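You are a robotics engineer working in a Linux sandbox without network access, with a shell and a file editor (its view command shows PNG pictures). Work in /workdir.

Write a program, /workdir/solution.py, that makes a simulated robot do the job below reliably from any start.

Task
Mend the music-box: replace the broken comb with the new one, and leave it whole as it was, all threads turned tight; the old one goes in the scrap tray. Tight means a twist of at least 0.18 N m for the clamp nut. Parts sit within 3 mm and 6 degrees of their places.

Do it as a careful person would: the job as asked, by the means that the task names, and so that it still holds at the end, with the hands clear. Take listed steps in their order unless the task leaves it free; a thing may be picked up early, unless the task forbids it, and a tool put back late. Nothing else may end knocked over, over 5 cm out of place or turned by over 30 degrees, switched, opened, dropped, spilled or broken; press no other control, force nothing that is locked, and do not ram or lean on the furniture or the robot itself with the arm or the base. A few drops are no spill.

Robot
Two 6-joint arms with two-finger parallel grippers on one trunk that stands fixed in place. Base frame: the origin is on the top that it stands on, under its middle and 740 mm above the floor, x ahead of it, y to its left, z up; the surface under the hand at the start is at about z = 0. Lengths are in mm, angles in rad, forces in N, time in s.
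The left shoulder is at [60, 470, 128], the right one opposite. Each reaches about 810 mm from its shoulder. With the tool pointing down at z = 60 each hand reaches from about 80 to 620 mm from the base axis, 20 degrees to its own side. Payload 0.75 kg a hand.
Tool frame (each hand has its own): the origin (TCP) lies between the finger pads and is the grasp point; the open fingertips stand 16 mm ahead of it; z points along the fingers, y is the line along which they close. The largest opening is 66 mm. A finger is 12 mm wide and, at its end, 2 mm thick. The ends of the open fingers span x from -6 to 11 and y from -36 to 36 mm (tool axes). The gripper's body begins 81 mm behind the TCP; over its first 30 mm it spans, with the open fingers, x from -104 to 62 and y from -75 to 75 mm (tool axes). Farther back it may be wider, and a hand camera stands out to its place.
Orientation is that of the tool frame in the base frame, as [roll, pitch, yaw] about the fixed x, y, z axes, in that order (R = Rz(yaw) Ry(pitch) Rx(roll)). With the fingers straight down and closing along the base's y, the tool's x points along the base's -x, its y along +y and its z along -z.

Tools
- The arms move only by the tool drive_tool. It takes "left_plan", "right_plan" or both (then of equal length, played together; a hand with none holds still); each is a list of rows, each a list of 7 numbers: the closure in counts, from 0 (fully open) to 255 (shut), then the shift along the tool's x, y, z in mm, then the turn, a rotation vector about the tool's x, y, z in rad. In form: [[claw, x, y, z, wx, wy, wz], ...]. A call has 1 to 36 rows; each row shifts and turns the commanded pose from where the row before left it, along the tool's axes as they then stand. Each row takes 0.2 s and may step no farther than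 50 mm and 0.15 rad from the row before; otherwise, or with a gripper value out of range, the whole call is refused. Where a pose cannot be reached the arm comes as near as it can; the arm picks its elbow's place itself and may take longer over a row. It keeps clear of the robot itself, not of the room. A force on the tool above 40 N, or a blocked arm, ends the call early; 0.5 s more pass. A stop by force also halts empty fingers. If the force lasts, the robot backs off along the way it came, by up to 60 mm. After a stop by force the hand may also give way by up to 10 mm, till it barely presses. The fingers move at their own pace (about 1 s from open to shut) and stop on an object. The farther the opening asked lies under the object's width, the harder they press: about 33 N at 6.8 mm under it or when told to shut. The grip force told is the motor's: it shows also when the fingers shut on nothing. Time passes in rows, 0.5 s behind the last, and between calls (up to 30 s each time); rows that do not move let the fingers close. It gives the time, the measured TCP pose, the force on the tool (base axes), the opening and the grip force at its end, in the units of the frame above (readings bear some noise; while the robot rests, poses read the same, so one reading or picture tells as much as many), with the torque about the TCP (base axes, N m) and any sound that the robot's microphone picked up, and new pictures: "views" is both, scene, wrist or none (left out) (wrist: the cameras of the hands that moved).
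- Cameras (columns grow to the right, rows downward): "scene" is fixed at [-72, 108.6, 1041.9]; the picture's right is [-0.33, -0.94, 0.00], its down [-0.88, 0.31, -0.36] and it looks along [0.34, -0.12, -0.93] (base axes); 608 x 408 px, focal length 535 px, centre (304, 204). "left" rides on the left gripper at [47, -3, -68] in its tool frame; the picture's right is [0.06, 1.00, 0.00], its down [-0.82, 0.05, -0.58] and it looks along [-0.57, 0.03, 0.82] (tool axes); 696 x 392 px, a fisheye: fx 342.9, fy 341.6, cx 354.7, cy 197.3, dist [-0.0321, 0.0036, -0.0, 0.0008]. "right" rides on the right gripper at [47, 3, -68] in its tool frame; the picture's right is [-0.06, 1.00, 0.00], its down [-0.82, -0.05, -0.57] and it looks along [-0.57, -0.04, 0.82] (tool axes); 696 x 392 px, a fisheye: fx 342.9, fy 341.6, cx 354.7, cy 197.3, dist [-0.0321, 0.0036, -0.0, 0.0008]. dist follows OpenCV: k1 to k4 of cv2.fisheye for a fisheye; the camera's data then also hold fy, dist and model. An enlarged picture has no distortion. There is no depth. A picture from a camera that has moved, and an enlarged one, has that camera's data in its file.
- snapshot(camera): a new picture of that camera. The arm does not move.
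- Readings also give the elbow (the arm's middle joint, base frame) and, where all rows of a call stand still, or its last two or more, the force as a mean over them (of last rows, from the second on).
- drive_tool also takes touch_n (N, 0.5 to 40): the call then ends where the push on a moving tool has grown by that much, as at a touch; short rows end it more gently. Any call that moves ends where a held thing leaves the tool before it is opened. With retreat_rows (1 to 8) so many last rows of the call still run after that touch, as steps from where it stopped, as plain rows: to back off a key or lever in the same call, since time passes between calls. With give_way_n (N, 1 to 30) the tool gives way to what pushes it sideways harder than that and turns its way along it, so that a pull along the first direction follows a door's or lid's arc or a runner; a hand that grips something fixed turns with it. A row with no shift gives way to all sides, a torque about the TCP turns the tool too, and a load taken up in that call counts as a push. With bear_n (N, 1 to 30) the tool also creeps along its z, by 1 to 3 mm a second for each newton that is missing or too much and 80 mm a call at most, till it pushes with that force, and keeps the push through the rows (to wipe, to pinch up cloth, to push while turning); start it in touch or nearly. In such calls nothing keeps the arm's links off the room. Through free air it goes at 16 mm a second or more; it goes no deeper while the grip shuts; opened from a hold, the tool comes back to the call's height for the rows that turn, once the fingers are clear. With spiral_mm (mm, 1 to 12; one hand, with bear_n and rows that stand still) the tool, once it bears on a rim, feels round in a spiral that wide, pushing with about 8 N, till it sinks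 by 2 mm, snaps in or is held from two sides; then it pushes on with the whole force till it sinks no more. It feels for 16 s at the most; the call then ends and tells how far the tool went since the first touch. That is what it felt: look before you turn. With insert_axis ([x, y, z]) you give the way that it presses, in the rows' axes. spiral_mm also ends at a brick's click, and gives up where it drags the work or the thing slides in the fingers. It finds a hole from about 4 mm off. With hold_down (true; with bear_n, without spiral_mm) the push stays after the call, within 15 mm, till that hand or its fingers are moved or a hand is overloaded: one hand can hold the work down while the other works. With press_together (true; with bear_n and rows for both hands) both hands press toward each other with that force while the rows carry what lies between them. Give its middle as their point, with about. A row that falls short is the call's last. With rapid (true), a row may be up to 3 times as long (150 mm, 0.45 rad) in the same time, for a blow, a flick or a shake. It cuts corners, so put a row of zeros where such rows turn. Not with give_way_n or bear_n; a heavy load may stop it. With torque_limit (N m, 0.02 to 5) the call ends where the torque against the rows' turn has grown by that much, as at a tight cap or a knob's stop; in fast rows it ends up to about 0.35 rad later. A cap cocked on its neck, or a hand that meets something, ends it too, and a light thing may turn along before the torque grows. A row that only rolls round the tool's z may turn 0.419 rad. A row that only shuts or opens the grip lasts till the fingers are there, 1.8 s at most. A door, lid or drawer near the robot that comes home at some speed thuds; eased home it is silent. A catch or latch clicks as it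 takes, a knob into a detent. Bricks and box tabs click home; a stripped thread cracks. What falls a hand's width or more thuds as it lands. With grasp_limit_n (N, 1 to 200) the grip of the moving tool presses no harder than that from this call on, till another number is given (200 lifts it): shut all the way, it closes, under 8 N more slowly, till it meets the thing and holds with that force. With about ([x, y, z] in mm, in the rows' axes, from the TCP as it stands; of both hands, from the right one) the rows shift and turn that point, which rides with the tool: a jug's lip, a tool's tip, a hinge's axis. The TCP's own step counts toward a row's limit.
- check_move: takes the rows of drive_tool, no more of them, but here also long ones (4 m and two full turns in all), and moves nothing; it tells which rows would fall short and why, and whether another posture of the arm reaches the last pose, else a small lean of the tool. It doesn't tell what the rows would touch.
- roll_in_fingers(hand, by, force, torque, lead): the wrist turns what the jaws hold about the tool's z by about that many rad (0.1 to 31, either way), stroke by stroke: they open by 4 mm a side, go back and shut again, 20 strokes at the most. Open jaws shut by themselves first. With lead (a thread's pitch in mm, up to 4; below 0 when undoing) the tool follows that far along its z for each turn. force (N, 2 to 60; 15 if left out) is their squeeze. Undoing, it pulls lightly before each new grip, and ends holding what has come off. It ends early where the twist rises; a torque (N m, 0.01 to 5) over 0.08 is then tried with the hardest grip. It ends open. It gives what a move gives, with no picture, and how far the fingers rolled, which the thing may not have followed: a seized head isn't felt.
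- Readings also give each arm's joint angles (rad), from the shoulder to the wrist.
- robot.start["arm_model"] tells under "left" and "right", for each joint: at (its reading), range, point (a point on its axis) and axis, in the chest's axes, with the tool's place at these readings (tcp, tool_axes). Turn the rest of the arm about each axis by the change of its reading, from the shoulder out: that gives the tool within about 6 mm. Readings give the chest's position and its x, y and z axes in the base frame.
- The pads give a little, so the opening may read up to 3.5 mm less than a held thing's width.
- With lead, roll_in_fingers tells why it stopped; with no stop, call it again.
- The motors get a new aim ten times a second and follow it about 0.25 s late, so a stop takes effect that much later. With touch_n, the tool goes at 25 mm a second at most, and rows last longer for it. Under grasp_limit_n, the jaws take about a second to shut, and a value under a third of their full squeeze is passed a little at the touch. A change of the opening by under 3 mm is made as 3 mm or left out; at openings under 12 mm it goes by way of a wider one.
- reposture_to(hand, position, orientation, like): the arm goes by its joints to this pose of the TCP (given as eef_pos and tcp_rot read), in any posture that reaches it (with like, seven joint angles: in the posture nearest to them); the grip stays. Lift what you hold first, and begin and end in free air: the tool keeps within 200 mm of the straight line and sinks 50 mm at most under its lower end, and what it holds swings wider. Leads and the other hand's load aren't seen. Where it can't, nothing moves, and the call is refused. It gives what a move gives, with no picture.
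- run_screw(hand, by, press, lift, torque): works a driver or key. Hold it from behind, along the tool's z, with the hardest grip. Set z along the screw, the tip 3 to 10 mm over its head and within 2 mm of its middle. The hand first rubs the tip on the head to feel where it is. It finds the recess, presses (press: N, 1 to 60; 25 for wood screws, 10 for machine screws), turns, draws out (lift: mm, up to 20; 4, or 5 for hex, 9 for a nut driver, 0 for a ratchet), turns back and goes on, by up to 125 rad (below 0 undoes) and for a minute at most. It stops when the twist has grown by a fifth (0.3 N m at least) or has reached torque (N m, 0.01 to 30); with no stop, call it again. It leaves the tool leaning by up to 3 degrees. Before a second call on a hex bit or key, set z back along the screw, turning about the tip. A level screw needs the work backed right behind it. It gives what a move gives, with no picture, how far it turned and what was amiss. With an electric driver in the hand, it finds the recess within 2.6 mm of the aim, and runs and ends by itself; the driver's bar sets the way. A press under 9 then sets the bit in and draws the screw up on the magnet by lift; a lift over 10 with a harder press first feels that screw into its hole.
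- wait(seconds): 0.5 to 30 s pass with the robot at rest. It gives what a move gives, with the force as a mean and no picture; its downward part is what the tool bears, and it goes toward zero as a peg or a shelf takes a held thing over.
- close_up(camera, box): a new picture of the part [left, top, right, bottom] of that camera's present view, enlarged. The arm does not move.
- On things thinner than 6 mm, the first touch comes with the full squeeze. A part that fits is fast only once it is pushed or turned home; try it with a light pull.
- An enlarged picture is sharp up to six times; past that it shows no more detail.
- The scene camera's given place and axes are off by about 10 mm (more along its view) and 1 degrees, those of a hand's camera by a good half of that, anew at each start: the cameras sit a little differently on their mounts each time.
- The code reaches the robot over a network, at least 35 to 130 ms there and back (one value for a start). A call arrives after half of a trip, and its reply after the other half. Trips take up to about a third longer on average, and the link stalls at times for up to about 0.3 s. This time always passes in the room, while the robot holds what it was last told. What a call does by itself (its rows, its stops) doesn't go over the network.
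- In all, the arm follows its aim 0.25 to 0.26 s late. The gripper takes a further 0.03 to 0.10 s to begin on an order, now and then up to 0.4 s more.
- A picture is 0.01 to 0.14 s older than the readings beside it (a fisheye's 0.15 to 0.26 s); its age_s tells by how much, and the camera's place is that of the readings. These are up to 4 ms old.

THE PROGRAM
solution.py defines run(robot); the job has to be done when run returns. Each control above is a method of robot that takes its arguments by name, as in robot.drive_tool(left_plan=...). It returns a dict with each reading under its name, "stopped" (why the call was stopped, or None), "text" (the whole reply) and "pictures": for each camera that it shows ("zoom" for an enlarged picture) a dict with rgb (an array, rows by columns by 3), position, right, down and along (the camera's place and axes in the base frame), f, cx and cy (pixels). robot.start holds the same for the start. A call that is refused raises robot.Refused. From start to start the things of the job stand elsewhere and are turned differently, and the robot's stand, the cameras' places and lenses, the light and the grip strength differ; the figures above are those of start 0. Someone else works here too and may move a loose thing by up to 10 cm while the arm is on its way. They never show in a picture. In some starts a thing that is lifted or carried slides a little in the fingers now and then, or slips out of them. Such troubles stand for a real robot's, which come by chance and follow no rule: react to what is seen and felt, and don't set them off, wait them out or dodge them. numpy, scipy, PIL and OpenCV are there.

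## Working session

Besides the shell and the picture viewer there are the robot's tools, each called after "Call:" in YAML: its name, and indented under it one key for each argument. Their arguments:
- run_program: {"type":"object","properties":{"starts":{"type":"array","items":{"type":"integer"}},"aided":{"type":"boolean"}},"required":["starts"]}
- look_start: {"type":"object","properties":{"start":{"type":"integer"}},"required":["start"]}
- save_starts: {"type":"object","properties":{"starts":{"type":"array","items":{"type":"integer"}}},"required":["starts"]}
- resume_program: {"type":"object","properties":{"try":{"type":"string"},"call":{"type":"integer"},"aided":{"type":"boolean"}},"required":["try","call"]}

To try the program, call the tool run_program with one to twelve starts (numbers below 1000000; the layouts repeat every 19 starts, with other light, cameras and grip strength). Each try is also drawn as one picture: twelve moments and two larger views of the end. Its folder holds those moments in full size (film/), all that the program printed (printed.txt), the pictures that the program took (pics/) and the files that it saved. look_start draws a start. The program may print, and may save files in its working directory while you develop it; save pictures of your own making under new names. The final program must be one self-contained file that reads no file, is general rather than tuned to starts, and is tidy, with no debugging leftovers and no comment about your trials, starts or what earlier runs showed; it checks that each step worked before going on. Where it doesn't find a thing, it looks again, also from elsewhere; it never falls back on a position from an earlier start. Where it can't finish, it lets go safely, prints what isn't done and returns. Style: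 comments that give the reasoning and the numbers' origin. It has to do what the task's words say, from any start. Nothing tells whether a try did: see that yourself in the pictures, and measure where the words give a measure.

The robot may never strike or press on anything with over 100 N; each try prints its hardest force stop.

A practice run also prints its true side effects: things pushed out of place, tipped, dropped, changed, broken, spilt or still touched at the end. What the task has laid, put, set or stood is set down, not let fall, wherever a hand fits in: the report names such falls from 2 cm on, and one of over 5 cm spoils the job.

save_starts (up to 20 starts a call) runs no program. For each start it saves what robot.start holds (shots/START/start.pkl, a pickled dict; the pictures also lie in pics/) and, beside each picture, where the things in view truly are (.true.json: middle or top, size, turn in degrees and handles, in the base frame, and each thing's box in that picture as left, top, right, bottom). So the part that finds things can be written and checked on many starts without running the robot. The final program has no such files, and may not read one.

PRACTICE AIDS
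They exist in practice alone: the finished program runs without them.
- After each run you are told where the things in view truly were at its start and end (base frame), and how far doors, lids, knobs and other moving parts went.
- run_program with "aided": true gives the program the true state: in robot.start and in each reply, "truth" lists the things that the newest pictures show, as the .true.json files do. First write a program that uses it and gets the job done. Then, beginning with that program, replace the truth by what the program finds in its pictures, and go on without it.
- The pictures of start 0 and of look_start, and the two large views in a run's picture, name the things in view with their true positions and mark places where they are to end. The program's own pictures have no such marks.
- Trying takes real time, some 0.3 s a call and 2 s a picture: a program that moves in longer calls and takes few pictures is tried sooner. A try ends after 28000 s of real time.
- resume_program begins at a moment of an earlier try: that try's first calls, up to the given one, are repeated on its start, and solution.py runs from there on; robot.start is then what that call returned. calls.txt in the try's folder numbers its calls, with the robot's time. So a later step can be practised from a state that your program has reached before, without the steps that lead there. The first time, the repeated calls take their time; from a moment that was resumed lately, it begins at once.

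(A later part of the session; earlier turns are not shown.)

```bash
cd /workdir && cp -r src dev/src_v7 && cat src/60_handling.py
```

```text
# ---------------------------------------------------------------- getting about, taking and putting

# From this height of the TCP a hand's camera takes in most of the box.
OVERVIEW = 200.0
ASIDES = ((0, 0), (0, 70), (0, -70), (-70, 0))
# The corners of the fingertips when they are open for a part.
TIP_SPOTS = np.array([[x, y, TIP] for x in (-8, 12) for y in (-24, 0, 24)], float)
# The lowest corners of the gripper's body.
BODY_SPOTS = np.array([[x, y, -81] for x in (-104, -20, 62) for y in (-75, 0, 75)], float)


def underside(part, pitch=20.0):
    """Points on a part's lower faces, that far apart at the most."""
    def spread(a, b):
        return np.linspace(a, b, math.ceil((b - a) / pitch) + 1)
    return np.array([[x, y, block[4]] for block in part.blocks for x in spread(*block[:2]) for y in spread(*block[2:4])])


def open_fingers(width):
    """Points on the fingers when they are open for a part of that width."""
    root, tip = FINGER[0], FINGER[1]
    levels = [(k, *(tip + k * (root - tip))[1:]) for k in (0, 0.15, 0.3, 0.46, 0.6, 1)]
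    return np.array([[x, side * (width / 2 + 5.5 + y), z] for k, back, z in levels
                     for x in (-2 - 12 * k, 3, 9 + 6 * k) for y in (0, back) for side in (-1, 1)])


class Handling(World):
    """The moves that every step is made of."""

    # Room under a hand on its way: this allows for the arm's sag and for a comb that droops.
    clearance = 18.0

    def obstacles(self, points, but):
        """For each block of the other things: the height of its top, and how far the points are beside it (or within it)."""
        for thing in self.things:
            if thing is not but and thing.known:
                x, y, _ = apply(inverse(thing.place), points).T
                for x0, x1, y0, y1, _, top in thing.bulk:
                    dx, dy = np.maximum(x0 - x, x - x1), np.maximum(y0 - y, y - y1)
                    beside = np.where((dx > 0) & (dy > 0), np.hypot(dx, dy), np.maximum(dx, dy))
                    yield apply(thing.place, np.column_stack([x.clip(x0, x1), y.clip(y0, y1), 0 * x + top]))[:, 2], beside

    def floor_under(self, points, but=None, margin=30.0):
        """The height of what stands under or near each point. The margin covers the readings' error."""
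        tops = (top * (beside < margin) for top, beside in self.obstacles(points, but))
        return functools.reduce(np.maximum, tops, np.zeros(len(points)))

    def room(self, part, grip):
        """How much room the open fingers have round a part, up to 5 mm."""
        points = apply(part.tool_at(grip), np.concatenate([open_fingers(part.width_at(grip)), BODY_SPOTS]))
        # A part that seems to end just over the table in truth stands on it.
        lowest = apply(part.place, underside(part))[:, 2].min()
        if points[:, 2].min() < (lowest if lowest < 10 else 0) - 1:
            return -20.0
        return min(5.0, *(np.maximum(beside, 3 * (points[:, 2] - top + 1)).min() for top, beside in self.obstacles(points, part)))

    def travel(self, hand, target):
        """Goes to a pose, with the other hand out of the way."""
        for other in self.hands:
            if other is not hand:
                self.rest(other)
        self.go(hand, target)

    def go(self, hand, target):
        """Goes to a pose over whatever lies between. A load is carried slowly and no higher than it must be."""
        part = self.load(hand)
        spots = np.concatenate([TIP_SPOTS, BODY_SPOTS] + ([apply(part.local, underside(part))] if part else []))
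        target = hand.within_reach(target)
        way = [hand.tool, *map(hand.within_reach, hand.way_to(target)[1:])]
        ends = way[0][2, 3], target[2, 3]
        heights = []
        for place in way:
            points = apply(place, spots)
            needed = place[2, 3] + (self.floor_under(points, part) + self.clearance - points[:, 2]).max()
            heights.append(max(needed, max(ends) if part is None else min(ends)))
        heights = [max(heights[max(k - 1, 0):k + 2]) for k in range(len(way))]
        way = [shift(z=z - place[2, 3]) @ place for z, place in zip(heights, way)] + [target]
        way = [hand.as_read(hand.within_reach(place)) for place in (way if part else way[:-2:2] + way[-2:])]
        stopped = hand.glide(way, *((21.0, 0.115) if part else (45.0, 0.14)))
        self.check_hold(hand)
        if stopped:
            # Whatever it met, it gets off it upward and keeps higher from now on.
            self.clearance += 10
            hand.nudge(z=40, step=8)
            raise Trouble(f'the {hand.side} arm was stopped on its way')
        if np.linalg.norm((hand.read - way[-1])[:3, 3]) > 30:
            raise Trouble(f'the {hand.side} arm has not got to the end of its way')

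    def rest(self, hand):
        """Takes a hand out to its own side, clear of the other arm and of the scene camera's view."""
        target = downward([360, hand.shoulder[1], 250], math.pi)
        if np.linalg.norm(hand.read[:3, 3] - target[:3, 3]) > 40:
            self.go(hand, target)

    def hover_over(self, hand, point, heading, aside=(0, 0), height=OVERVIEW):
        """The fingers leave the view clear from under the camera to 80 mm behind the TCP."""
        if np.hypot(*point[:2]) < 130:
            heading = math.atan2(point[1], point[0])
        target = shift(*aside) @ downward([*point[:2], height], heading) @ shift(25)
        # It keeps off the trunk and the leaflet.
        target[:2, 3] *= max(1, 150 / np.hypot(*target[:2, 3]))
        target[0, 3] = min(target[0, 3], 400)
        self.travel(hand, target)

    def find(self, hand, thing):
        """Sees a thing from where the hand is, or else from above and from round about."""
        if self.see(hand, thing):
            return
        heading = heading_of(hand.tool)
        # Seen along its length, the box only tells where it is by its end.
        along = 100 * math.cos(heading - heading_of(thing.place)) * (thing is self.box)
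        for aside in ASIDES:
            self.hover_over(hand, apply(thing.place, [along, 0, 0]), heading, aside)
            if self.see(hand, thing):
                return
        thing.lost_by = hand
        raise Trouble(f'the {thing.name} is not where it was')

    def lookouts(self, thing):
        """Takes a hand to one place after another from where a thing may show, and gives that hand and the place.

        First comes where the thing last was, then where the scene camera hints at it, and then the whole table.
        """
        if thing.lost_by:
            hand, last = thing.lost_by, laid_flat(thing.place, 0)
            hand.open_to(OPENING)
            heading = heading_of(hand.tool)
            for aside in ASIDES:
                self.hover_over(hand, last[:3, 3], heading, aside)
                yield hand, last
        for hand in self.hands:
            self.rest(hand)
        hints = self.hints(thing)[:3]
        everywhere = [flat(x, y, math.pi / 2) for y in (-400, -250, -100, 100, 250, 400) for x in (220, 400)]
        for guess, aside in [(hint, aside) for aside in ASIDES[:3] for hint in hints] + [(spot, (0, 0)) for spot in everywhere]:
            hand = min(self.hands, key=lambda h: h.distance(guess[:3, 3]))
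            # The picture is widest across the camera's side.
            tools = [guess @ downward([0, 0, 0], end * math.pi / 2) for end in (-1, 1)]
            across = min(tools, key=lambda tool: abs(hand.roll_for(tool)))
            self.hover_over(hand, guess[:3, 3], heading_of(across), aside)
            yield hand, guess

    def locate(self, thing):
        """Finds a thing that stands on the table."""
        last = thing.local
        for hand, guess in self.lookouts(thing):
            thing.local, thing.seen_by = guess, None
            if self.see_standing(hand, thing, self.without_others(self.look(hand), thing)):
                thing.lost_by = None
                return
            thing.local = last
        raise Trouble(f'the {thing.name} is nowhere to be seen')

    def retrieve(self, part):
        """Finds a part that has got away. What looks like it from above is then looked at from close by."""
        part.give(None)
        part.seen_by, tried = None, []
        for hand, last in self.lookouts(part):
            found = self.fallen(hand, part, last[:3, 3], 120, 2.0, tried)
            if found:
                middle = found[2][:3, 3]
                tried.append(found[2])
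                height = max(middle[2] + (70 if isinstance(part, Nut) else 110), self.floor_under(middle[None], part, 60)[0] + 45)
                self.hover_over(hand, middle, heading_of(hand.tool), height=height)
                found = self.fallen(hand, part, middle, 20, 1.0)
            if found and found[0] > part.convincing:
                self.settle(part, *found[1:])
                part.seen_by, part.lost_by = hand, None
                return
        raise Trouble(f'the {part.name} is nowhere to be seen')

    def fallen(self, hand, part, point, reach, step, but=()):
        """The likeliest way in which a part lies near a point, by a new picture: its score, posture and place, or None."""
        view = self.look(hand)
        near = [thing for thing in (self.box, self.tray) if np.linalg.norm(thing.place[:2, 3] - point[:2]) < 260]
        any(self.see_standing(hand, thing, view) for thing in near)
        for other in self.things:
            if other is not part and other.known and type(other) is type(part):
                view = view.without(other.place, other.blocks)
        found = []
        for posture in part.postures:
            part.lie(posture)
            # The bar stays on its edge only on the table, and plumb.
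            plumb = posture and isinstance(part, Bar)
            doubt = [10, 10, 2, 0.01, 0.01, 0.1] if plumb else [10, 10, 8] + [0.2 if isinstance(part, Comb) else 0.1] * 3
            for height in (2, 25, 45, 62) if self.box in near and not plumb else (2,):
                fits = self.sweep(view, part, np.r_[point[:2], height], reach, part.headings(), step, doubt)
                if posture == 1 and isinstance(part, Nut):
                    # Seen edge on, a nut's two sides are easily mixed up.
                    fits += [fit([(view, self.model(part))], f.place @ flat(0, 0, math.pi), doubt, WIDE) for f in fits[:2]]
                # Of two fits that are as good, the one that leans less is the likelier.
                found += [(f.score - 0.2 * tilt_of(f.place), posture, f.place) for f in fits if self.may_be(view, part, f)
                          and self.can_lie(part, f.place) and all(apart(f.place, other) > 15 for other in but)]
        found.sort(key=lambda f: -f[0])
        self.note(hand, 'fallen', part, found)
        return found[0] if found else None

    def lies_free(self, part, place):
        return not self.floor_under(apply(place, underside(part, 5)), part, 4).any()

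    def can_lie(self, part, place):
        """Whether a part at this place is neither in the air nor within something, and has something to lean on if it leans."""
        points = apply(place, underside(part, 5))
        over = points[:, 2] - self.floor_under(points, part, 1)
        return over.min() < 15 and np.median(over) > -15 and tilt_of(place) < (0.25 if self.lies_free(part, place) else 0.9)

    def settle(self, part, posture, place):
        """Works out what a part that was seen at this place lies on."""
        part.lie(posture)
        place = facing_as_before(part, place)
        floors = self.floor_under(apply(place, underside(part, 5)), part, 1)
        height = floors[floors < place[2, 3] + 6].max(initial=0)
        # A tilt shows the less well, the narrower the part is.
        unseen = np.maximum(0.07, 1.7 / underside(part)[:, :2].max(0))
        level = np.linalg.norm(place[2, :2] / unseen) < 1 and abs(place[2, 3] - height) < 6
        if level and not height or self.lies_free(part, place):
            part.give(None, laid_flat(place, 0))
        else:
            holder = min((self.box, self.tray), key=lambda thing: apart(thing.place, place) - 50 * (thing is self.box))
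            part.give(holder, inverse(holder.place) @ (laid_flat(place, height) if level else place))

    def line_up(self, hand, thing, aim, miss, rounds=6):
        """Takes the hand to aim(), looking at the thing after each move, till miss() is under 1 or the rounds are up."""
        for _ in range(12):
            self.find(hand, thing)
            target = aim()
            if hand.strain(target, 0) > 1.01:
                raise Trouble(f"the {thing.name} is out of the {hand.side} hand's reach")
            off = as_twist(inverse(target) @ hand.tool)
            if np.linalg.norm(off[:2]) > 20 or abs(off[2]) > 50 or abs(off[5]) > 0.2:
                self.travel(hand, shift(z=30) @ target)
                continue
            rounds -= 1
            # The demands ease as the rounds go by.
            if miss(off) < 1 + 0.1 * (5 - rounds) or rounds < 0:
                return
            # Each approach scatters anew, so a small error is only made up in part.
            hand.approach(target, 1.0 if np.linalg.norm(off[:3]) > 3 else 0.7)
        raise Trouble(f'the {hand.side} hand does not get to the {thing.name}')

    def reach_for(self, hand, part, grip):
        """Puts the open fingers round a part."""
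        part.width = part.width_at(grip)
        hand.open_to(part.width + 11)
        first_look = part.tool_at(grip)
        if part.on_studs and not isinstance(part, Nut):
            # The first look is from over the box's end.
            first_look = first_look @ shift(120 - abs(grip[0, 3]))
        if apart(first_look, hand.tool) > 40 or part.holder is None:
            height = OVERVIEW if part.holder else 100 if isinstance(part, Nut) else 150
            self.travel(hand, shift(z=height - first_look[2, 3]) @ first_look)
        # A comb's ledge is come at from outside.
        outside = shift(6 if isinstance(part, Comb) else 0)
        askew = 0.3 if not part.swing else 0.06 if isinstance(part, Nut) else 0.015
        self.line_up(hand, part, lambda: shift(z=15) @ part.tool_at(grip) @ outside,
                     lambda off: np.abs(off / [1.5, 1.0, 4, 0.02, 0.02, askew]).max())
        if isinstance(part, Comb):
            self.nestle(hand, part, grip)
            return
        for gain in (1.0, 0.6):
            high = (hand.tool - part.tool_at(grip))[2, 3]
            if high > 1.2 and hand.nudge(z=-gain * high, step=3, touch_n=10.0):
                hand.nudge(z=2)
                break
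        for _ in range(2 * (isinstance(part, Nut) and not part.posture and not part.on_studs)):
            # The pads end 3 mm behind the TCP. A nut that is held near there tips in them, and then misses its thread.
            if not -1.8 < (inverse(part.tool_at(grip)) @ hand.tool)[0, 3] < 0.9:
                hand.creep(part.tool_at(grip) @ shift(-0.3), 0.7, step=2)
        self.note(hand, 'down', part, as_twist(inverse(part.tool_at(grip)) @ hand.tool))
< truncated lines 272-294 >
...part, and measures how it sits in the fingers."""
        hand.open_to(0)
        gap = hand.gap
        # On a comb's ledge the jaws read within 0.7 mm, unless a finger has jammed.
        if abs(gap - part.width) > (0.85 if isinstance(part, Comb) else 2.5):
            self.let_go(hand, part)
            part.lost_by = None if part.on_studs else hand
            raise Trouble(f'the jaws shut to {gap:.1f} mm on the {part.name}')
        # A part that is pushed against the studs would jam on them.
        hand.relax()
        part.give(hand)
        if isinstance(part, Nut):
            # The jaws centre a nut and square it up.
            part.local = shift(z=part.local[2, 3] - inverse(grip)[2, 3]) @ inverse(grip)
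        part.as_gripped = part.local
        self.look(hand)

    def take(self, hand, part, grip):
        """Picks a part up, clear of what is round it. A comb that hangs badly is put back while it is still low."""
        part.failed.append((hand, grip))
        self.reach_for(hand, part, grip)
        holder, place, on_studs = part.holder, part.place, part.on_studs
        self.shut_on(hand, part, grip)
        # Wrenched round by over 1.3 degrees, a comb binds on the studs. That is hard to see, so a third try goes ahead anyway.
        if isinstance(part, Comb) and on_studs and len(part.failed) < 3 and abs(turn_vector(part.local @ grip)[2]) > 0.023:
            part.give(holder, inverse(holder.place) @ place)
            self.let_go(hand, part)
            raise Trouble(f'the {part.name} is not square in the fingers')
        self.lift(hand, 12)
        self.look(hand)
        # A comb that is well pinched hangs within a degree or two.
        if isinstance(part, Comb) and np.abs(turn_vector(part.local @ grip)[1:]).max() > 0.05:
            self.set_down(hand, place, holder)
            part.lost_by = hand if tilt_of(place) > 0.07 else None
            raise Trouble(f'the {part.name} does not hang well in the fingers')
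        # Its far end may droop or hang on a stud, so each stage is measured.
        for _ in range(5):
            points = apply(part.place, underside(part, 5))
            wanted = 12 + (self.floor_under(points, part, 10) - points[:, 2]).max()
            if wanted < 4:
                break
            self.lift(hand, min(wanted, 26))
            self.look(hand)
        part.failed.clear()

    def lift(self, hand, height):
        hand.creep(shift(z=height) @ hand.tool, step=2.5)
        self.check_hold(hand)

    def let_go(self, hand, part):
        """Opens the jaws and takes them up and away."""
        clear = hand.tool @ shift(2 if isinstance(part, Comb) else 0)
        hand.open_to(part.width + 12)
        # An arm that was pushing sideways strays once it is free, and a finger would drag the part up. So it rises by stages.
        for rise in (1.5, 4, 7):
            self.note(hand, 'let go', part, (inverse(clear) @ hand.tool)[:3, 3])
            hand.creep(clear @ shift(z=-rise), 0.7, step=3)
        hand.nudge(z=26, step=9)
        self.note(hand, 'gone', part, (inverse(clear) @ hand.tool)[:3, 3])

    def foot(self, hand):
        """The height of the load's underside where the fingers hold it."""
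        part = self.load(hand)
        return apply(part.place, apply(inverse(part.local), [0, 0, TIP]) * [1, 1, 0])[2]

    def lower(self, hand, height, highest):
        """Goes down till the load's foot is at that height, or meets something.

        The joints' friction can pass for a touch. So one that comes above the highest likely height has to come thrice.
        """
        early = 0
        for _ in range(5):
            way = self.foot(hand) - height
            if way < 0.6:
                break
            # 6 N lie just over what the joints' friction adds to the reading during a steady descent.
            stopped = hand.nudge(z=-way, step=1.0, touch_n=6.0)
            self.check_hold(hand)
            early += bool(stopped)
            if stopped and (self.foot(hand) < highest or early == 3):
                break

    def set_down(self, hand, place, holder=None):
        """Lowers the load from just above onto its place, and lets go."""
        part = self.load(hand)
        self.lower(hand, place[2, 3] - 15, place[2, 3] + 5)
        self.note(hand, 'set down', part, np.array([self.foot(hand) - place[2, 3]]))
        lies = laid_flat(part.place, place[2, 3])
        part.give(holder)
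        part.place, part.seen_by = lies, hand
        self.let_go(hand, part)

    def ways(self, part, places):
        """The hands and grips that serve a part at all these places, easiest first."""
        options = [(max(hand.strain(place @ grip) for place in places), hand, grip) for hand in self.hands for grip in part.grips]
        return [(hand, grip) for strain, hand, grip in sorted(options, key=lambda option: option[0]) if strain < 1]

    def ways_out(self, part):
        """The hands and grips that can take a part from where it lies. Room for the fingers counts more than ease,
        and one that has failed thrice makes way for the others."""
        options = [(hand.strain(part.tool_at(grip)), self.room(part, grip), hand, grip)
                   for hand in self.hands for grip in part.holds() if hand.strain(part.tool_at(grip), 0) < 1]
        options.sort(key=lambda o: o[0] + (o[0] > 1) - o[1] / 5 + 1.5 * (part.misses(*o[2:]) // 3))
        return [(hand, grip) for _, room, hand, grip in options if room > options[0][1] - 2]

    def is_bare(self, points, but, margin):
        """Whether a hand can work low over these points. The trunk, the arms' feet and the leaflet stand round the table."""
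        return (np.hypot(*points[:, :2].T).min() > 110 and points[:, 0].max() < 420 and np.abs(points[:, 1]).max() < 540
                and min(hand.distance(point) for hand in self.hands for point in points) > 130
                and np.all(self.floor_under(points, but, margin) <= np.maximum(points[:, 2] - 15, 0)))

    def free_spot(self, part, ways, suits=None):
        """The nearest suitable spot on the bare table to which one of these ways can take a part, with that hand and grip."""
        now = part.place
        spots = [flat(x, y, heading_of(now) + turned) for x in range(10, 331, 20) for y in range(-440, 441, 20)
                 for turned in np.radians(range(-180, 180, 20))]
        spots.sort(key=lambda spot: apart(spot, now) + 60 * abs(wrap(heading_of(spot) - heading_of(now))))
        outline = np.concatenate([underside(part), *(apply(grip, TIP_SPOTS) for grip in part.grips)])
        for margin, ease, ahead in ((40, 0.92, 315), (25, 0.97, 315), (10, 1.02, 340)):
            for spot in spots:
                points, tcps = apply(spot, outline), apply(spot, [grip[:3, 3] for grip in part.grips])
                # The gripper reaches 105 mm from the TCP, and must keep off the trunk, the arms' feet and the leaflet.
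                if np.hypot(*tcps[:, :2].T).min() < 175 or tcps[:, 0].max() > ahead or points[:, 0].max() > ahead + 35:
                    continue
                if min(hand.distance(tcp) for hand in self.hands for tcp in tcps) < 200:
                    continue
                if self.floor_under(points, part, margin).any():
                    continue
                able = next(((hand, grip) for hand, grip in ways if hand.strain(spot @ grip) < ease), None)
                if able and (suits is None or suits(spot, ease)):
                    return spot, *able
        raise Trouble(f'there is no room to put the {part.name} down')

    def put_at(self, hand, spot):
        part = self.load(hand)
        self.travel(hand, shift(z=22) @ spot @ inverse(part.local))
        self.set_down(hand, spot)
        if isinstance(part, Nut):
            # It may have toppled.
            part.lost_by = hand
            self.retrieve(part)
        else:
            self.find(hand, part)

    def shift_to(self, part, suits):
        spot, hand, grip = self.free_spot(part, self.ways_out(part), suits)
        self.take(hand, part, grip)
        self.put_at(hand, spot)

    def lay_aside(self, part, onward):
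        """Puts a part on the table, at a spot from which it can be taken to one of the onward places."""
        self.shift_to(part, lambda spot, ease: any(
            hand.strain(spot @ grip) < ease for place in onward for hand, grip in self.ways(part, [spot, place])))

    def turner(self, nut, spot, ease=1.0):
        """The hand that has reach and room to give a nut at this spot a quarter turn, or None.

        The hand slants across its arm. Slanting along it, the wrist would straighten and flip over.
        """
        first = spot @ nut.turning_grip()
        tools = [first, first @ twist([0, 0, 0, 0, -math.pi / 2, 0])]
        if self.is_bare(np.concatenate([apply(tool, BODY_SPOTS) for tool in tools]), nut, 15):
            for hand in self.hands:
                if 0.9 < abs(hand.roll_for(first)) < 2.0 and max(map(hand.strain, tools)) < ease:
                    return hand
        return None

    def stand_up(self, nut):
        """Turns a fallen nut upright on the table, a quarter turn at a time."""
        for _ in range(6):
            if not nut.posture:
                return
            if nut.posture == 2 and nut.holder is None:
                # On its face it can be taken from any side.
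                nut.local = max((nut.local @ flat(0, 0, turned) for turned in np.radians(range(0, 360, 20))),
                                key=lambda spot: self.turner(nut, spot) is not None)
            hand = nut.holder is None and self.turner(nut, nut.place)
            if not hand:
                self.shift_to(nut, lambda spot, ease: self.turner(nut, spot, ease - 0.05))
                continue
            spot, shape = nut.place, nut.shape
            self.take(hand, nut, nut.turning_grip())
            nut.lie(nut.posture - 1)
            nut.local = nut.as_gripped = nut.local @ shape @ inverse(nut.shape)
            self.put_at(hand, spot)
        raise Trouble(f'the {nut.name} does not stand upright')

    def freer_side(self, part):
        """Which way along its own y a long part has more room."""
        def crowding(side):
            return self.floor_under(apply(part.place, underside(part) + [0, 18 * side, 0]), part, 5).sum()
        return min((-1, 1), key=crowding)

    def push(self, hand, part, way):
        """Moves the fingertips by a shift along a part's axes, and looks where that has left the part."""
        # Sideways, the joints' friction alone can read as over 15 N.
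        hand.creep(shift(*part.place[:3, :3] @ way) @ hand.tool, step=2.5, touch_n=28.0)
        hand.nudge(z=30, step=6)
        part.lost_by = hand
        self.retrieve(part)

    def tip_over(self, bar):
        """Lays the bar flat when it stands on its edge: the shut fingertips bear on its top and draw it to the freer side."""
        hand, side = bar.seen_by, self.freer_side(bar)
        # The fingertips' middle is 3 mm ahead of the TCP.
        tools = [bar.place @ downward([0, 2 * side, BAR_ON_EDGE[5] + TIP], end * math.pi / 2) @ shift(-3) for end in (-1, 1)]
        tool = min(tools, key=hand.strain)
        hand.open_to(0)
        self.travel(hand, shift(z=30) @ tool)
        hand.approach(shift(z=10) @ tool)
        hand.nudge(z=-20, step=1.0, touch_n=6.0)
        # Once its top has gone 8 mm, it falls by itself.
        self.push(hand, bar, [0, 20 * side, -2])

    def has_room(self, part, moved):
        """Whether a hand could freely take a part, once that has been moved this way."""
        return any(hand.strain(part.place @ moved @ grip, 0.5) < 1 and self.room(part, moved @ grip) > 4
                   for hand in self.hands for grip in part.holds())

    def shove(self, part):
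        """Slides a long part clear of what it lies tight against, by the shortest way: the shut fingertips push at one end."""
        side = self.freer_side(part)
        y = part.grips[0][1, 3] + 5 * side
        for way, end, hand in itertools.product(range(30, 181, 30), (-1, 1), self.hands):
            start, moved = end_grip(end, 71, y, TIP + 3), shift(-end * way)
            lane = apply(part.place, [[end * x, y, 0] for x in range(71, -60 - way, -10)])
            if (np.hypot(*lane[:, :2].T).min() > 70 and not self.floor_under(lane, part, 8).any() and self.has_room(part, moved)
                    and max(hand.strain(part.place @ tool, 0.5) for tool in (start, moved @ start)) < 1):
                break
        else:
            return
        hand.open_to(32)
        self.travel(hand, shift(z=130) @ part.place @ start)
        self.line_up(hand, part, lambda: shift(z=28) @ part.place @ start, lambda off: np.abs(off[:3]).max() / 2.5)
        hand.open_to(0)
        hand.creep(part.place @ start, step=2, touch_n=10.0)
        # The first 15 mm go in coming up to the end, which then swings out a little.
        self.push(hand, part, [-end * (way + 15), 0.1 * way * side, 0])

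    def bring(self, part, places):
        """Takes a part in a hand and grip that serve for one of these places; if none does, by way of the table."""
        def options():
            if not part.swing:
                part.local = part.local @ flat(0, 0, heading_of(places[0]) - heading_of(part.place))
            least = min(-1, max(self.room(part, grip) for grip in part.holds()) - 1)
            return [(hand, grip, place) for place in places for hand, grip in self.ways(part, [part.place, place])
                    if self.room(part, grip) > least and part.misses(hand, grip) < 3]
        if part.posture:
            raise Trouble(f'the {part.name} does not lie flat')
        for _ in range(3):
            if part.holder is None and not isinstance(part, Nut) and not self.has_room(part, np.eye(4)):
                self.shove(part)
        if not options() or isinstance(part, Nut) and tilt_of(part.local) > 0.1:
            self.lay_aside(part, places)
        if not options() or part.posture:
            raise Trouble(f'the {part.name} cannot be taken as it lies')
        hand, grip, place = min(options(), key=lambda o: max(o[0].strain(o[2] @ o[1]), o[0].strain(part.place @ o[1])))
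        self.take(hand, part, grip)
        return hand, grip, place

    def free_hands(self):
        """Sets down what a hand still holds, and gets empty fingers clear of what they were at."""
        for hand in self.hands:
            part = self.load(hand)
            if part:
                grip = inverse(part.local)
                self.put_at(hand, self.free_spot(part, [(hand, grip)])[0])
            elif hand.tool[2, 3] < 120:
                hand.open_to(36)
                hand.nudge(z=30, step=6)

    def recover(self):
        self.free_hands()
        for thing in self.things:
            if thing.lost_by:
                (self.retrieve if isinstance(thing, Part) else self.locate)(thing)
        if self.bar.posture:
            self.tip_over(self.bar)
```

```bash
cd /workdir && sed -n 268,298p src/60_handling.py; cat src/70_job.py
```

```text
            # The pads end 3 mm behind the TCP. A nut that is held near there tips in them, and then misses its thread.
            if not -1.8 < (inverse(part.tool_at(grip)) @ hand.tool)[0, 3] < 0.9:
                hand.creep(part.tool_at(grip) @ shift(-0.3), 0.7, step=2)
        self.note(hand, 'down', part, as_twist(inverse(part.tool_at(grip)) @ hand.tool))

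    def nestle(self, hand, comb, grip):
        """Slides a finger's flank up to the teeth's plate.

        The tips stay off the table: touching, they would jam. Coming in too high, the flank would ride up on the plate.
        """
        stopped = hand.creep(comb.place @ grip @ shift(5, 0, -1.5), step=3)
        for attempt in range(8):
            if stopped:
                raise Trouble(f'the fingers have met something beside the {comb.name}')
            if not self.see(hand, comb):
                raise Trouble(f'the {comb.name} does not show between the fingers')
            off = as_twist(inverse(comb.place @ grip) @ hand.tool)
            self.note(hand, 'nestle', comb, off)
            good = off[0] < 0.7 and abs(off[1]) < 2.2 and (-1.3 if off[0] > -0.4 else -0.7) < off[2] < 1.1
            if attempt and good or attempt == 7:
                return
            target = comb.place @ grip @ shift(-0.5 if off[0] < 0 else -1.2, off[1] / 2, 0.2)
            # Small corrections would overshoot, if the joints were led through the whole of their drag.
            stopped = hand.creep(target, 0.7 if attempt else 1.0, step=2)

    def shut_on(self, hand, part, grip):
        """Grips a part, and measures how it sits in the fingers."""
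        hand.open_to(0)
        gap = hand.gap
        # On a comb's ledge the jaws read within 0.7 mm, unless a finger has jammed.
        if abs(gap - part.width) > (0.85 if isinstance(part, Comb) else 2.5):


# ---------------------------------------------------------------- the job

# The thread's pitch, and how far a nut travels on it.
PITCH, THREAD = 1.0, 6.0
# A stroke of the wrist runs from this roll to its opposite.
STROKE = 2.3
# The 0.18 N m asked for and a little more. The stop leaves out the wrist's friction and comes late, which adds 0.1 N m.
# The pads slip at 0.3 to 0.4 N m, and they then walk off the nut, so they must not be asked for more.
TIGHT = 0.21
ATTEMPTS = 12


class Job(Handling):

    def get_ready(self):
        """Finds everything before anything is taken apart."""
        for hand in self.hands:
            self.rest(hand)
        for hand in self.hands:
            if not hand.calibrated:
                hand.calibrate()
        for thing in (self.box, self.tray, self.new):
            if not thing.known:
                self.locate(thing)

    def way_to_nut(self, nut):
        ways = self.ways(nut, [nut.place, self.box.place @ nut.rest])
        if not ways:
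            raise Trouble(f"the {nut.name} is out of the hands' reach")
        return ways[0]

    def regrip(self, hand, nut, roll):
        """Takes a new grip on a nut at that roll of the wrist."""
        hand.open_to(nut.width + 12)
        hand.roll(roll - hand.roll_for(hand.read))
        off = (nut.place @ nut.grips[0] - hand.tool)[:3, 3]
        self.note(hand, 'regrip', nut, off)
        # Each stroke centres the hand on the nut, so only a drift in height has to be made up.
        if abs(off[2]) > 2:
            hand.nudge(z=0.55 * off[2])
        hand.open_to(0)
        if abs(hand.gap - nut.width) > 2.5:
            raise Trouble(f'the jaws shut to {hand.gap:.1f} mm on the {nut.name}')

    def stroke(self, hand, nut, roll, **options):
        """Turns a nut till the wrist is at that roll. Tells whether the torque stopped it."""
        start = hand.roll_for(hand.read)
        stopped = hand.roll(roll - start, rise=PITCH * (roll - start) / math.tau, **options)
        turned = hand.roll_for(hand.read) - start
        nut.local = shift(z=PITCH * turned / math.tau) @ nut.local
        self.note(hand, 'stroke', nut, np.r_[turned, nut.raised, hand.gap])
        if hand.gap < nut.width - 4 or stopped and 'torque' not in stopped:
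            raise Trouble(f'the fingers have come off the {nut.name}')
        return bool(stopped)

    def comes_off(self, hand):
        """Pulls at a nut, with too little force to move the box. Friction alone reads as up to 9 N while the arm rises."""
        start, told = hand.read[2, 3], hand.aim[2, 3]
        while hand.reading('force')[2] > -13 and hand.aim[2, 3] - told < 22:
            hand.nudge(z=2.5, step=1.25)
            self.note(hand, 'pull', self.box, np.r_[hand.read[2, 3] - start])
            if hand.read[2, 3] - start > 3.5:
                return True
        hand.nudge(z=hand.read[2, 3] - hand.aim[2, 3], step=3)
        return False

    def unscrew(self, hand, nut):
        """Turns a nut off its stud, and ends holding it."""
        hand.relax()
        for _ in range(15):
            self.regrip(hand, nut, -STROKE)
            if nut.raised < THREAD - 1:
                self.stroke(hand, nut, STROKE)
                continue
            # A nut that is pressed down sticks at the end of its thread.
            hand.nudge(z=3)
            self.stroke(hand, nut, STROKE, torque_limit=TIGHT)
            if nut.raised < THREAD + 0.3:
                hand.nudge(z=-3)
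            elif self.comes_off(hand):
                nut.give(hand, inverse(nut.grips[0]))
                nut.as_gripped = nut.local
                self.lift(hand, 10)
                return
        raise Trouble(f'the {nut.name} does not come off')

    def take_off(self, nut):
        if not nut.on_studs:
            # One that has fallen on the box or into the tray must not stay in the way.
            if nut.holder and np.linalg.norm((nut.place - self.box.place @ nut.rest)[:3, 3]) > 15:
                self.lay_aside(nut, [self.box.place @ nut.seat])
            return
        hand, grip = self.way_to_nut(nut)
        self.reach_for(hand, nut, grip)
        self.unscrew(hand, nut)

        def over_rest(height):
            return shift(z=height) @ self.box.place @ nut.rest @ inverse(nut.local)
        self.travel(hand, over_rest(50))
        self.line_up(hand, self.box, lambda: over_rest(12), lambda off: np.abs(off / [3, 3, 5, 0.03, 0.03, 0.3]).max())
        self.set_down(hand, self.box.place @ nut.rest, self.box)
        self.find(hand, nut)

    def take_off_bar(self):
        if self.bar.holder is self.box:
            self.lay_aside(self.bar, [self.box.place @ BAR_SEAT])

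    def scrap(self):
        comb = self.old
        if comb.holder is not self.tray or tilt_of(comb.local) > 0.1:
            spots = [flat(0, 0, turned, TRAY_FLOOR) @ shift(0, 5) for turned in (0, math.pi)]
            hand, grip, place = self.bring(comb, [self.tray.place @ spot for spot in spots])
            # The fingers need room at the end where they hold it.
            spot = inverse(self.tray.place) @ place @ shift(-7 * np.sign(grip[0, 3]))

            def over_tray(height):
                return shift(z=height) @ self.tray.place @ spot @ inverse(comb.local)
            self.travel(hand, over_tray(95) @ shift(45))
            self.line_up(hand, self.tray, lambda: over_tray(35), lambda off: np.abs(off / [4, 4, 8, 0.04, 0.04, 0.05]).max())
            self.set_down(hand, self.tray.place @ spot, self.tray)
            self.find(hand, comb)

    def hole_miss(self, part, seat):
        """How far the worse of a held part's holes is from where it would be on that seat."""
        holes = apply(inverse(part.seat), [[end * STUD_X, STUD_Y, part.seat[2, 3]] for end in (-1, 1)])
        if isinstance(part, Nut):
            holes = np.zeros((1, 3))
        miss = apply(inverse(self.box.place) @ part.place, holes) - apply(seat, holes)
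        self.note(part.holder, 'holes', part, miss.ravel())
        return np.linalg.norm(miss[:, :2], axis=1).max()

    def hold_over_studs(self, hand, part, seat):
        def hover():
            return self.box.place @ shift(z=STUD_TOP + 5 - seat[2, 3]) @ seat @ inverse(part.local)
        self.line_up(hand, self.box, hover, lambda off: max(self.hole_miss(part, seat) / 0.7, abs(off[2]) / 2.5))

    def thread_on(self, hand, part):
        """Lowers the held comb or bar over the studs onto its seat.

        The holes leave half a millimetre, and the pictures can be off by one more. What sight leaves over is found by feel.
        """
        height = part.seat[2, 3]

        def gets_down():
            if height + 3.5 < self.foot(hand) < STUD_TOP - 4:
                # It is on the studs, and only rubs.
                self.lower(hand, height - 4, height + 8)
            # To be this low beside the studs, it would have to be 14 mm off. With the load in the way, the box's
            # height can be seen 6 mm wrong.
            self.see(hand, self.box)
            return self.hole_miss(part, part.seat) < 7 and part.place[2, 3] < height + 8

        for _ in range(3):
            self.hold_over_studs(hand, part, part.seat)
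            self.lower(hand, height - 4, STUD_TOP + 1.5)
            if gets_down():
                return
            hand.feel_down()
            if gets_down():
                return
            self.lift(hand, STUD_TOP + 8 - self.foot(hand))
        raise Trouble(f'the {part.name} does not go onto the studs')

    def mount(self, part):
        if not part.seated:
            hand, grip, seat = self.bring(part, [self.box.place @ part.seat])
            self.travel(hand, shift(z=96 - seat[2, 3]) @ seat @ inverse(part.local) @ shift(120 - abs(grip[0, 3])))
            self.thread_on(hand, part)
            part.give(self.box, part.seat)
            self.let_go(hand, part)
            self.find(hand, part)
        if not part.seated:
            raise Trouble(f'the {part.name} is not right down on its seat')

    def start_thread(self, hand, nut):
        """Sets the held nut on its stud and gives it a first turn. The jaws stay shut till a pull shows that it has caught.

        The stud's tip finds the hole from 2 mm off. A miss is most likely along the camera's view, the box's y.
        """
        for aside in ((0, 0), (0, 1.2), (0, -1.2), (0, 0), (1.2, 0), (-1.2, 0)):
            self.hold_over_studs(hand, nut, shift(*aside) @ nut.seat)
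            self.lower(hand, nut.seat[2, 3] + THREAD - 4, STUD_TOP + 1.5)
            # A nut that stands on the stud's tip is 2 mm higher than one that has gone on. Pressing would cock it.
            self.see(hand, self.box)
            self.note(hand, 'touch', nut, (inverse(self.box.place @ nut.seat) @ nut.place)[:3, 3])
            if nut.place[2, 3] > nut.seat[2, 3] + THREAD + 1.7:
                hand.nudge(z=8)
                continue
            hand.nudge(z=-2)
            angle = max(-1.5, 0.1 - ROLL_LIMIT - hand.roll_for(hand.read))
            hand.roll(angle, step=0.2, torque_limit=TIGHT)
            self.check_hold(hand)
            if not self.comes_off(hand):
                nut.give(self.box, shift(z=THREAD + PITCH * angle / math.tau) @ nut.seat)
                return
            hand.nudge(z=6)
            hand.roll(-angle)
        raise Trouble(f'the {nut.name} does not catch on its thread')

    def screw_down(self, hand, nut):
        """Turns a nut in till the torque stops the hand."""
        for _ in range(12):
            self.regrip(hand, nut, STROKE)
            # A stop comes a quarter of a second late, so the last turn is made slowly.
            if self.stroke(hand, nut, -STROKE, step=0.15 if nut.raised < 1.6 else 0.35, torque_limit=TIGHT):
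                return
        raise Trouble(f'the {nut.name} does not get tight')

    def screw_on(self, nut):
        if nut.on_studs:
            hand, grip = self.way_to_nut(nut)
        else:
            self.stand_up(nut)
            hand, grip, seat = self.bring(nut, [self.box.place @ nut.seat])
            self.travel(hand, shift(z=28) @ seat @ inverse(nut.local))
            self.start_thread(hand, nut)
            self.screw_down(hand, nut)
            self.let_go(hand, nut)
        # It is tight if it is seen on its seat, and a new, well centred grip meets the torque at once.
        for _ in range(4):
            self.travel(hand, shift(z=25) @ nut.place @ grip)
            self.reach_for(hand, nut, grip)
            seated = nut.seated
            hand.open_to(0)
            stopped = self.stroke(hand, nut, hand.roll_for(hand.read) - 0.7, step=0.06, torque_limit=TIGHT)
            if not stopped:
                self.screw_down(hand, nut)
            self.let_go(hand, nut)
            if stopped and seated:
                return
        raise Trouble(f'the {nut.name} does not go down to the bar')

    def steps(self):
        return [('find the box, the tray and the new comb', self.get_ready),
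                *[(f'take off the {nut.name}', functools.partial(self.take_off, nut)) for nut in self.nuts],
                ('take off the clamp bar', self.take_off_bar),
                ('put the broken comb in the scrap tray', self.scrap),
                ('fit the new comb', functools.partial(self.mount, self.new)),
                ('put back the clamp bar', functools.partial(self.mount, self.bar)),
                *[(f'tighten the {nut.name}', functools.partial(self.screw_on, nut)) for nut in self.nuts[::-1]]]

    def persist(self, step, recover):
        """A step starts from what is known of the things, so after a mishap it can be tried anew. Tells whether it got done."""
        for attempt in range(ATTEMPTS):
            try:
                if attempt:
                    recover()
                step()
                return True
            except Exception as trouble:
                # A refused call, or sums that fail on an odd picture, are mishaps like any other.
                print(f'Trouble: {trouble}.')
        return False

    def withdraw(self):
        """Leaves the hands empty and clear of the work."""
        self.free_hands()
        for hand in self.hands:
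            self.rest(hand)


def run(robot):
    job = Job(robot)
    to_do = job.steps()
    while to_do and job.persist(to_do[0][1], job.recover):
        to_do.pop(0)
    job.persist(job.withdraw, job.free_hands)
    print('Not done: ' + '; '.join(name for name, _ in to_do) + '.' if to_do else 'The music-box is mended.')
```

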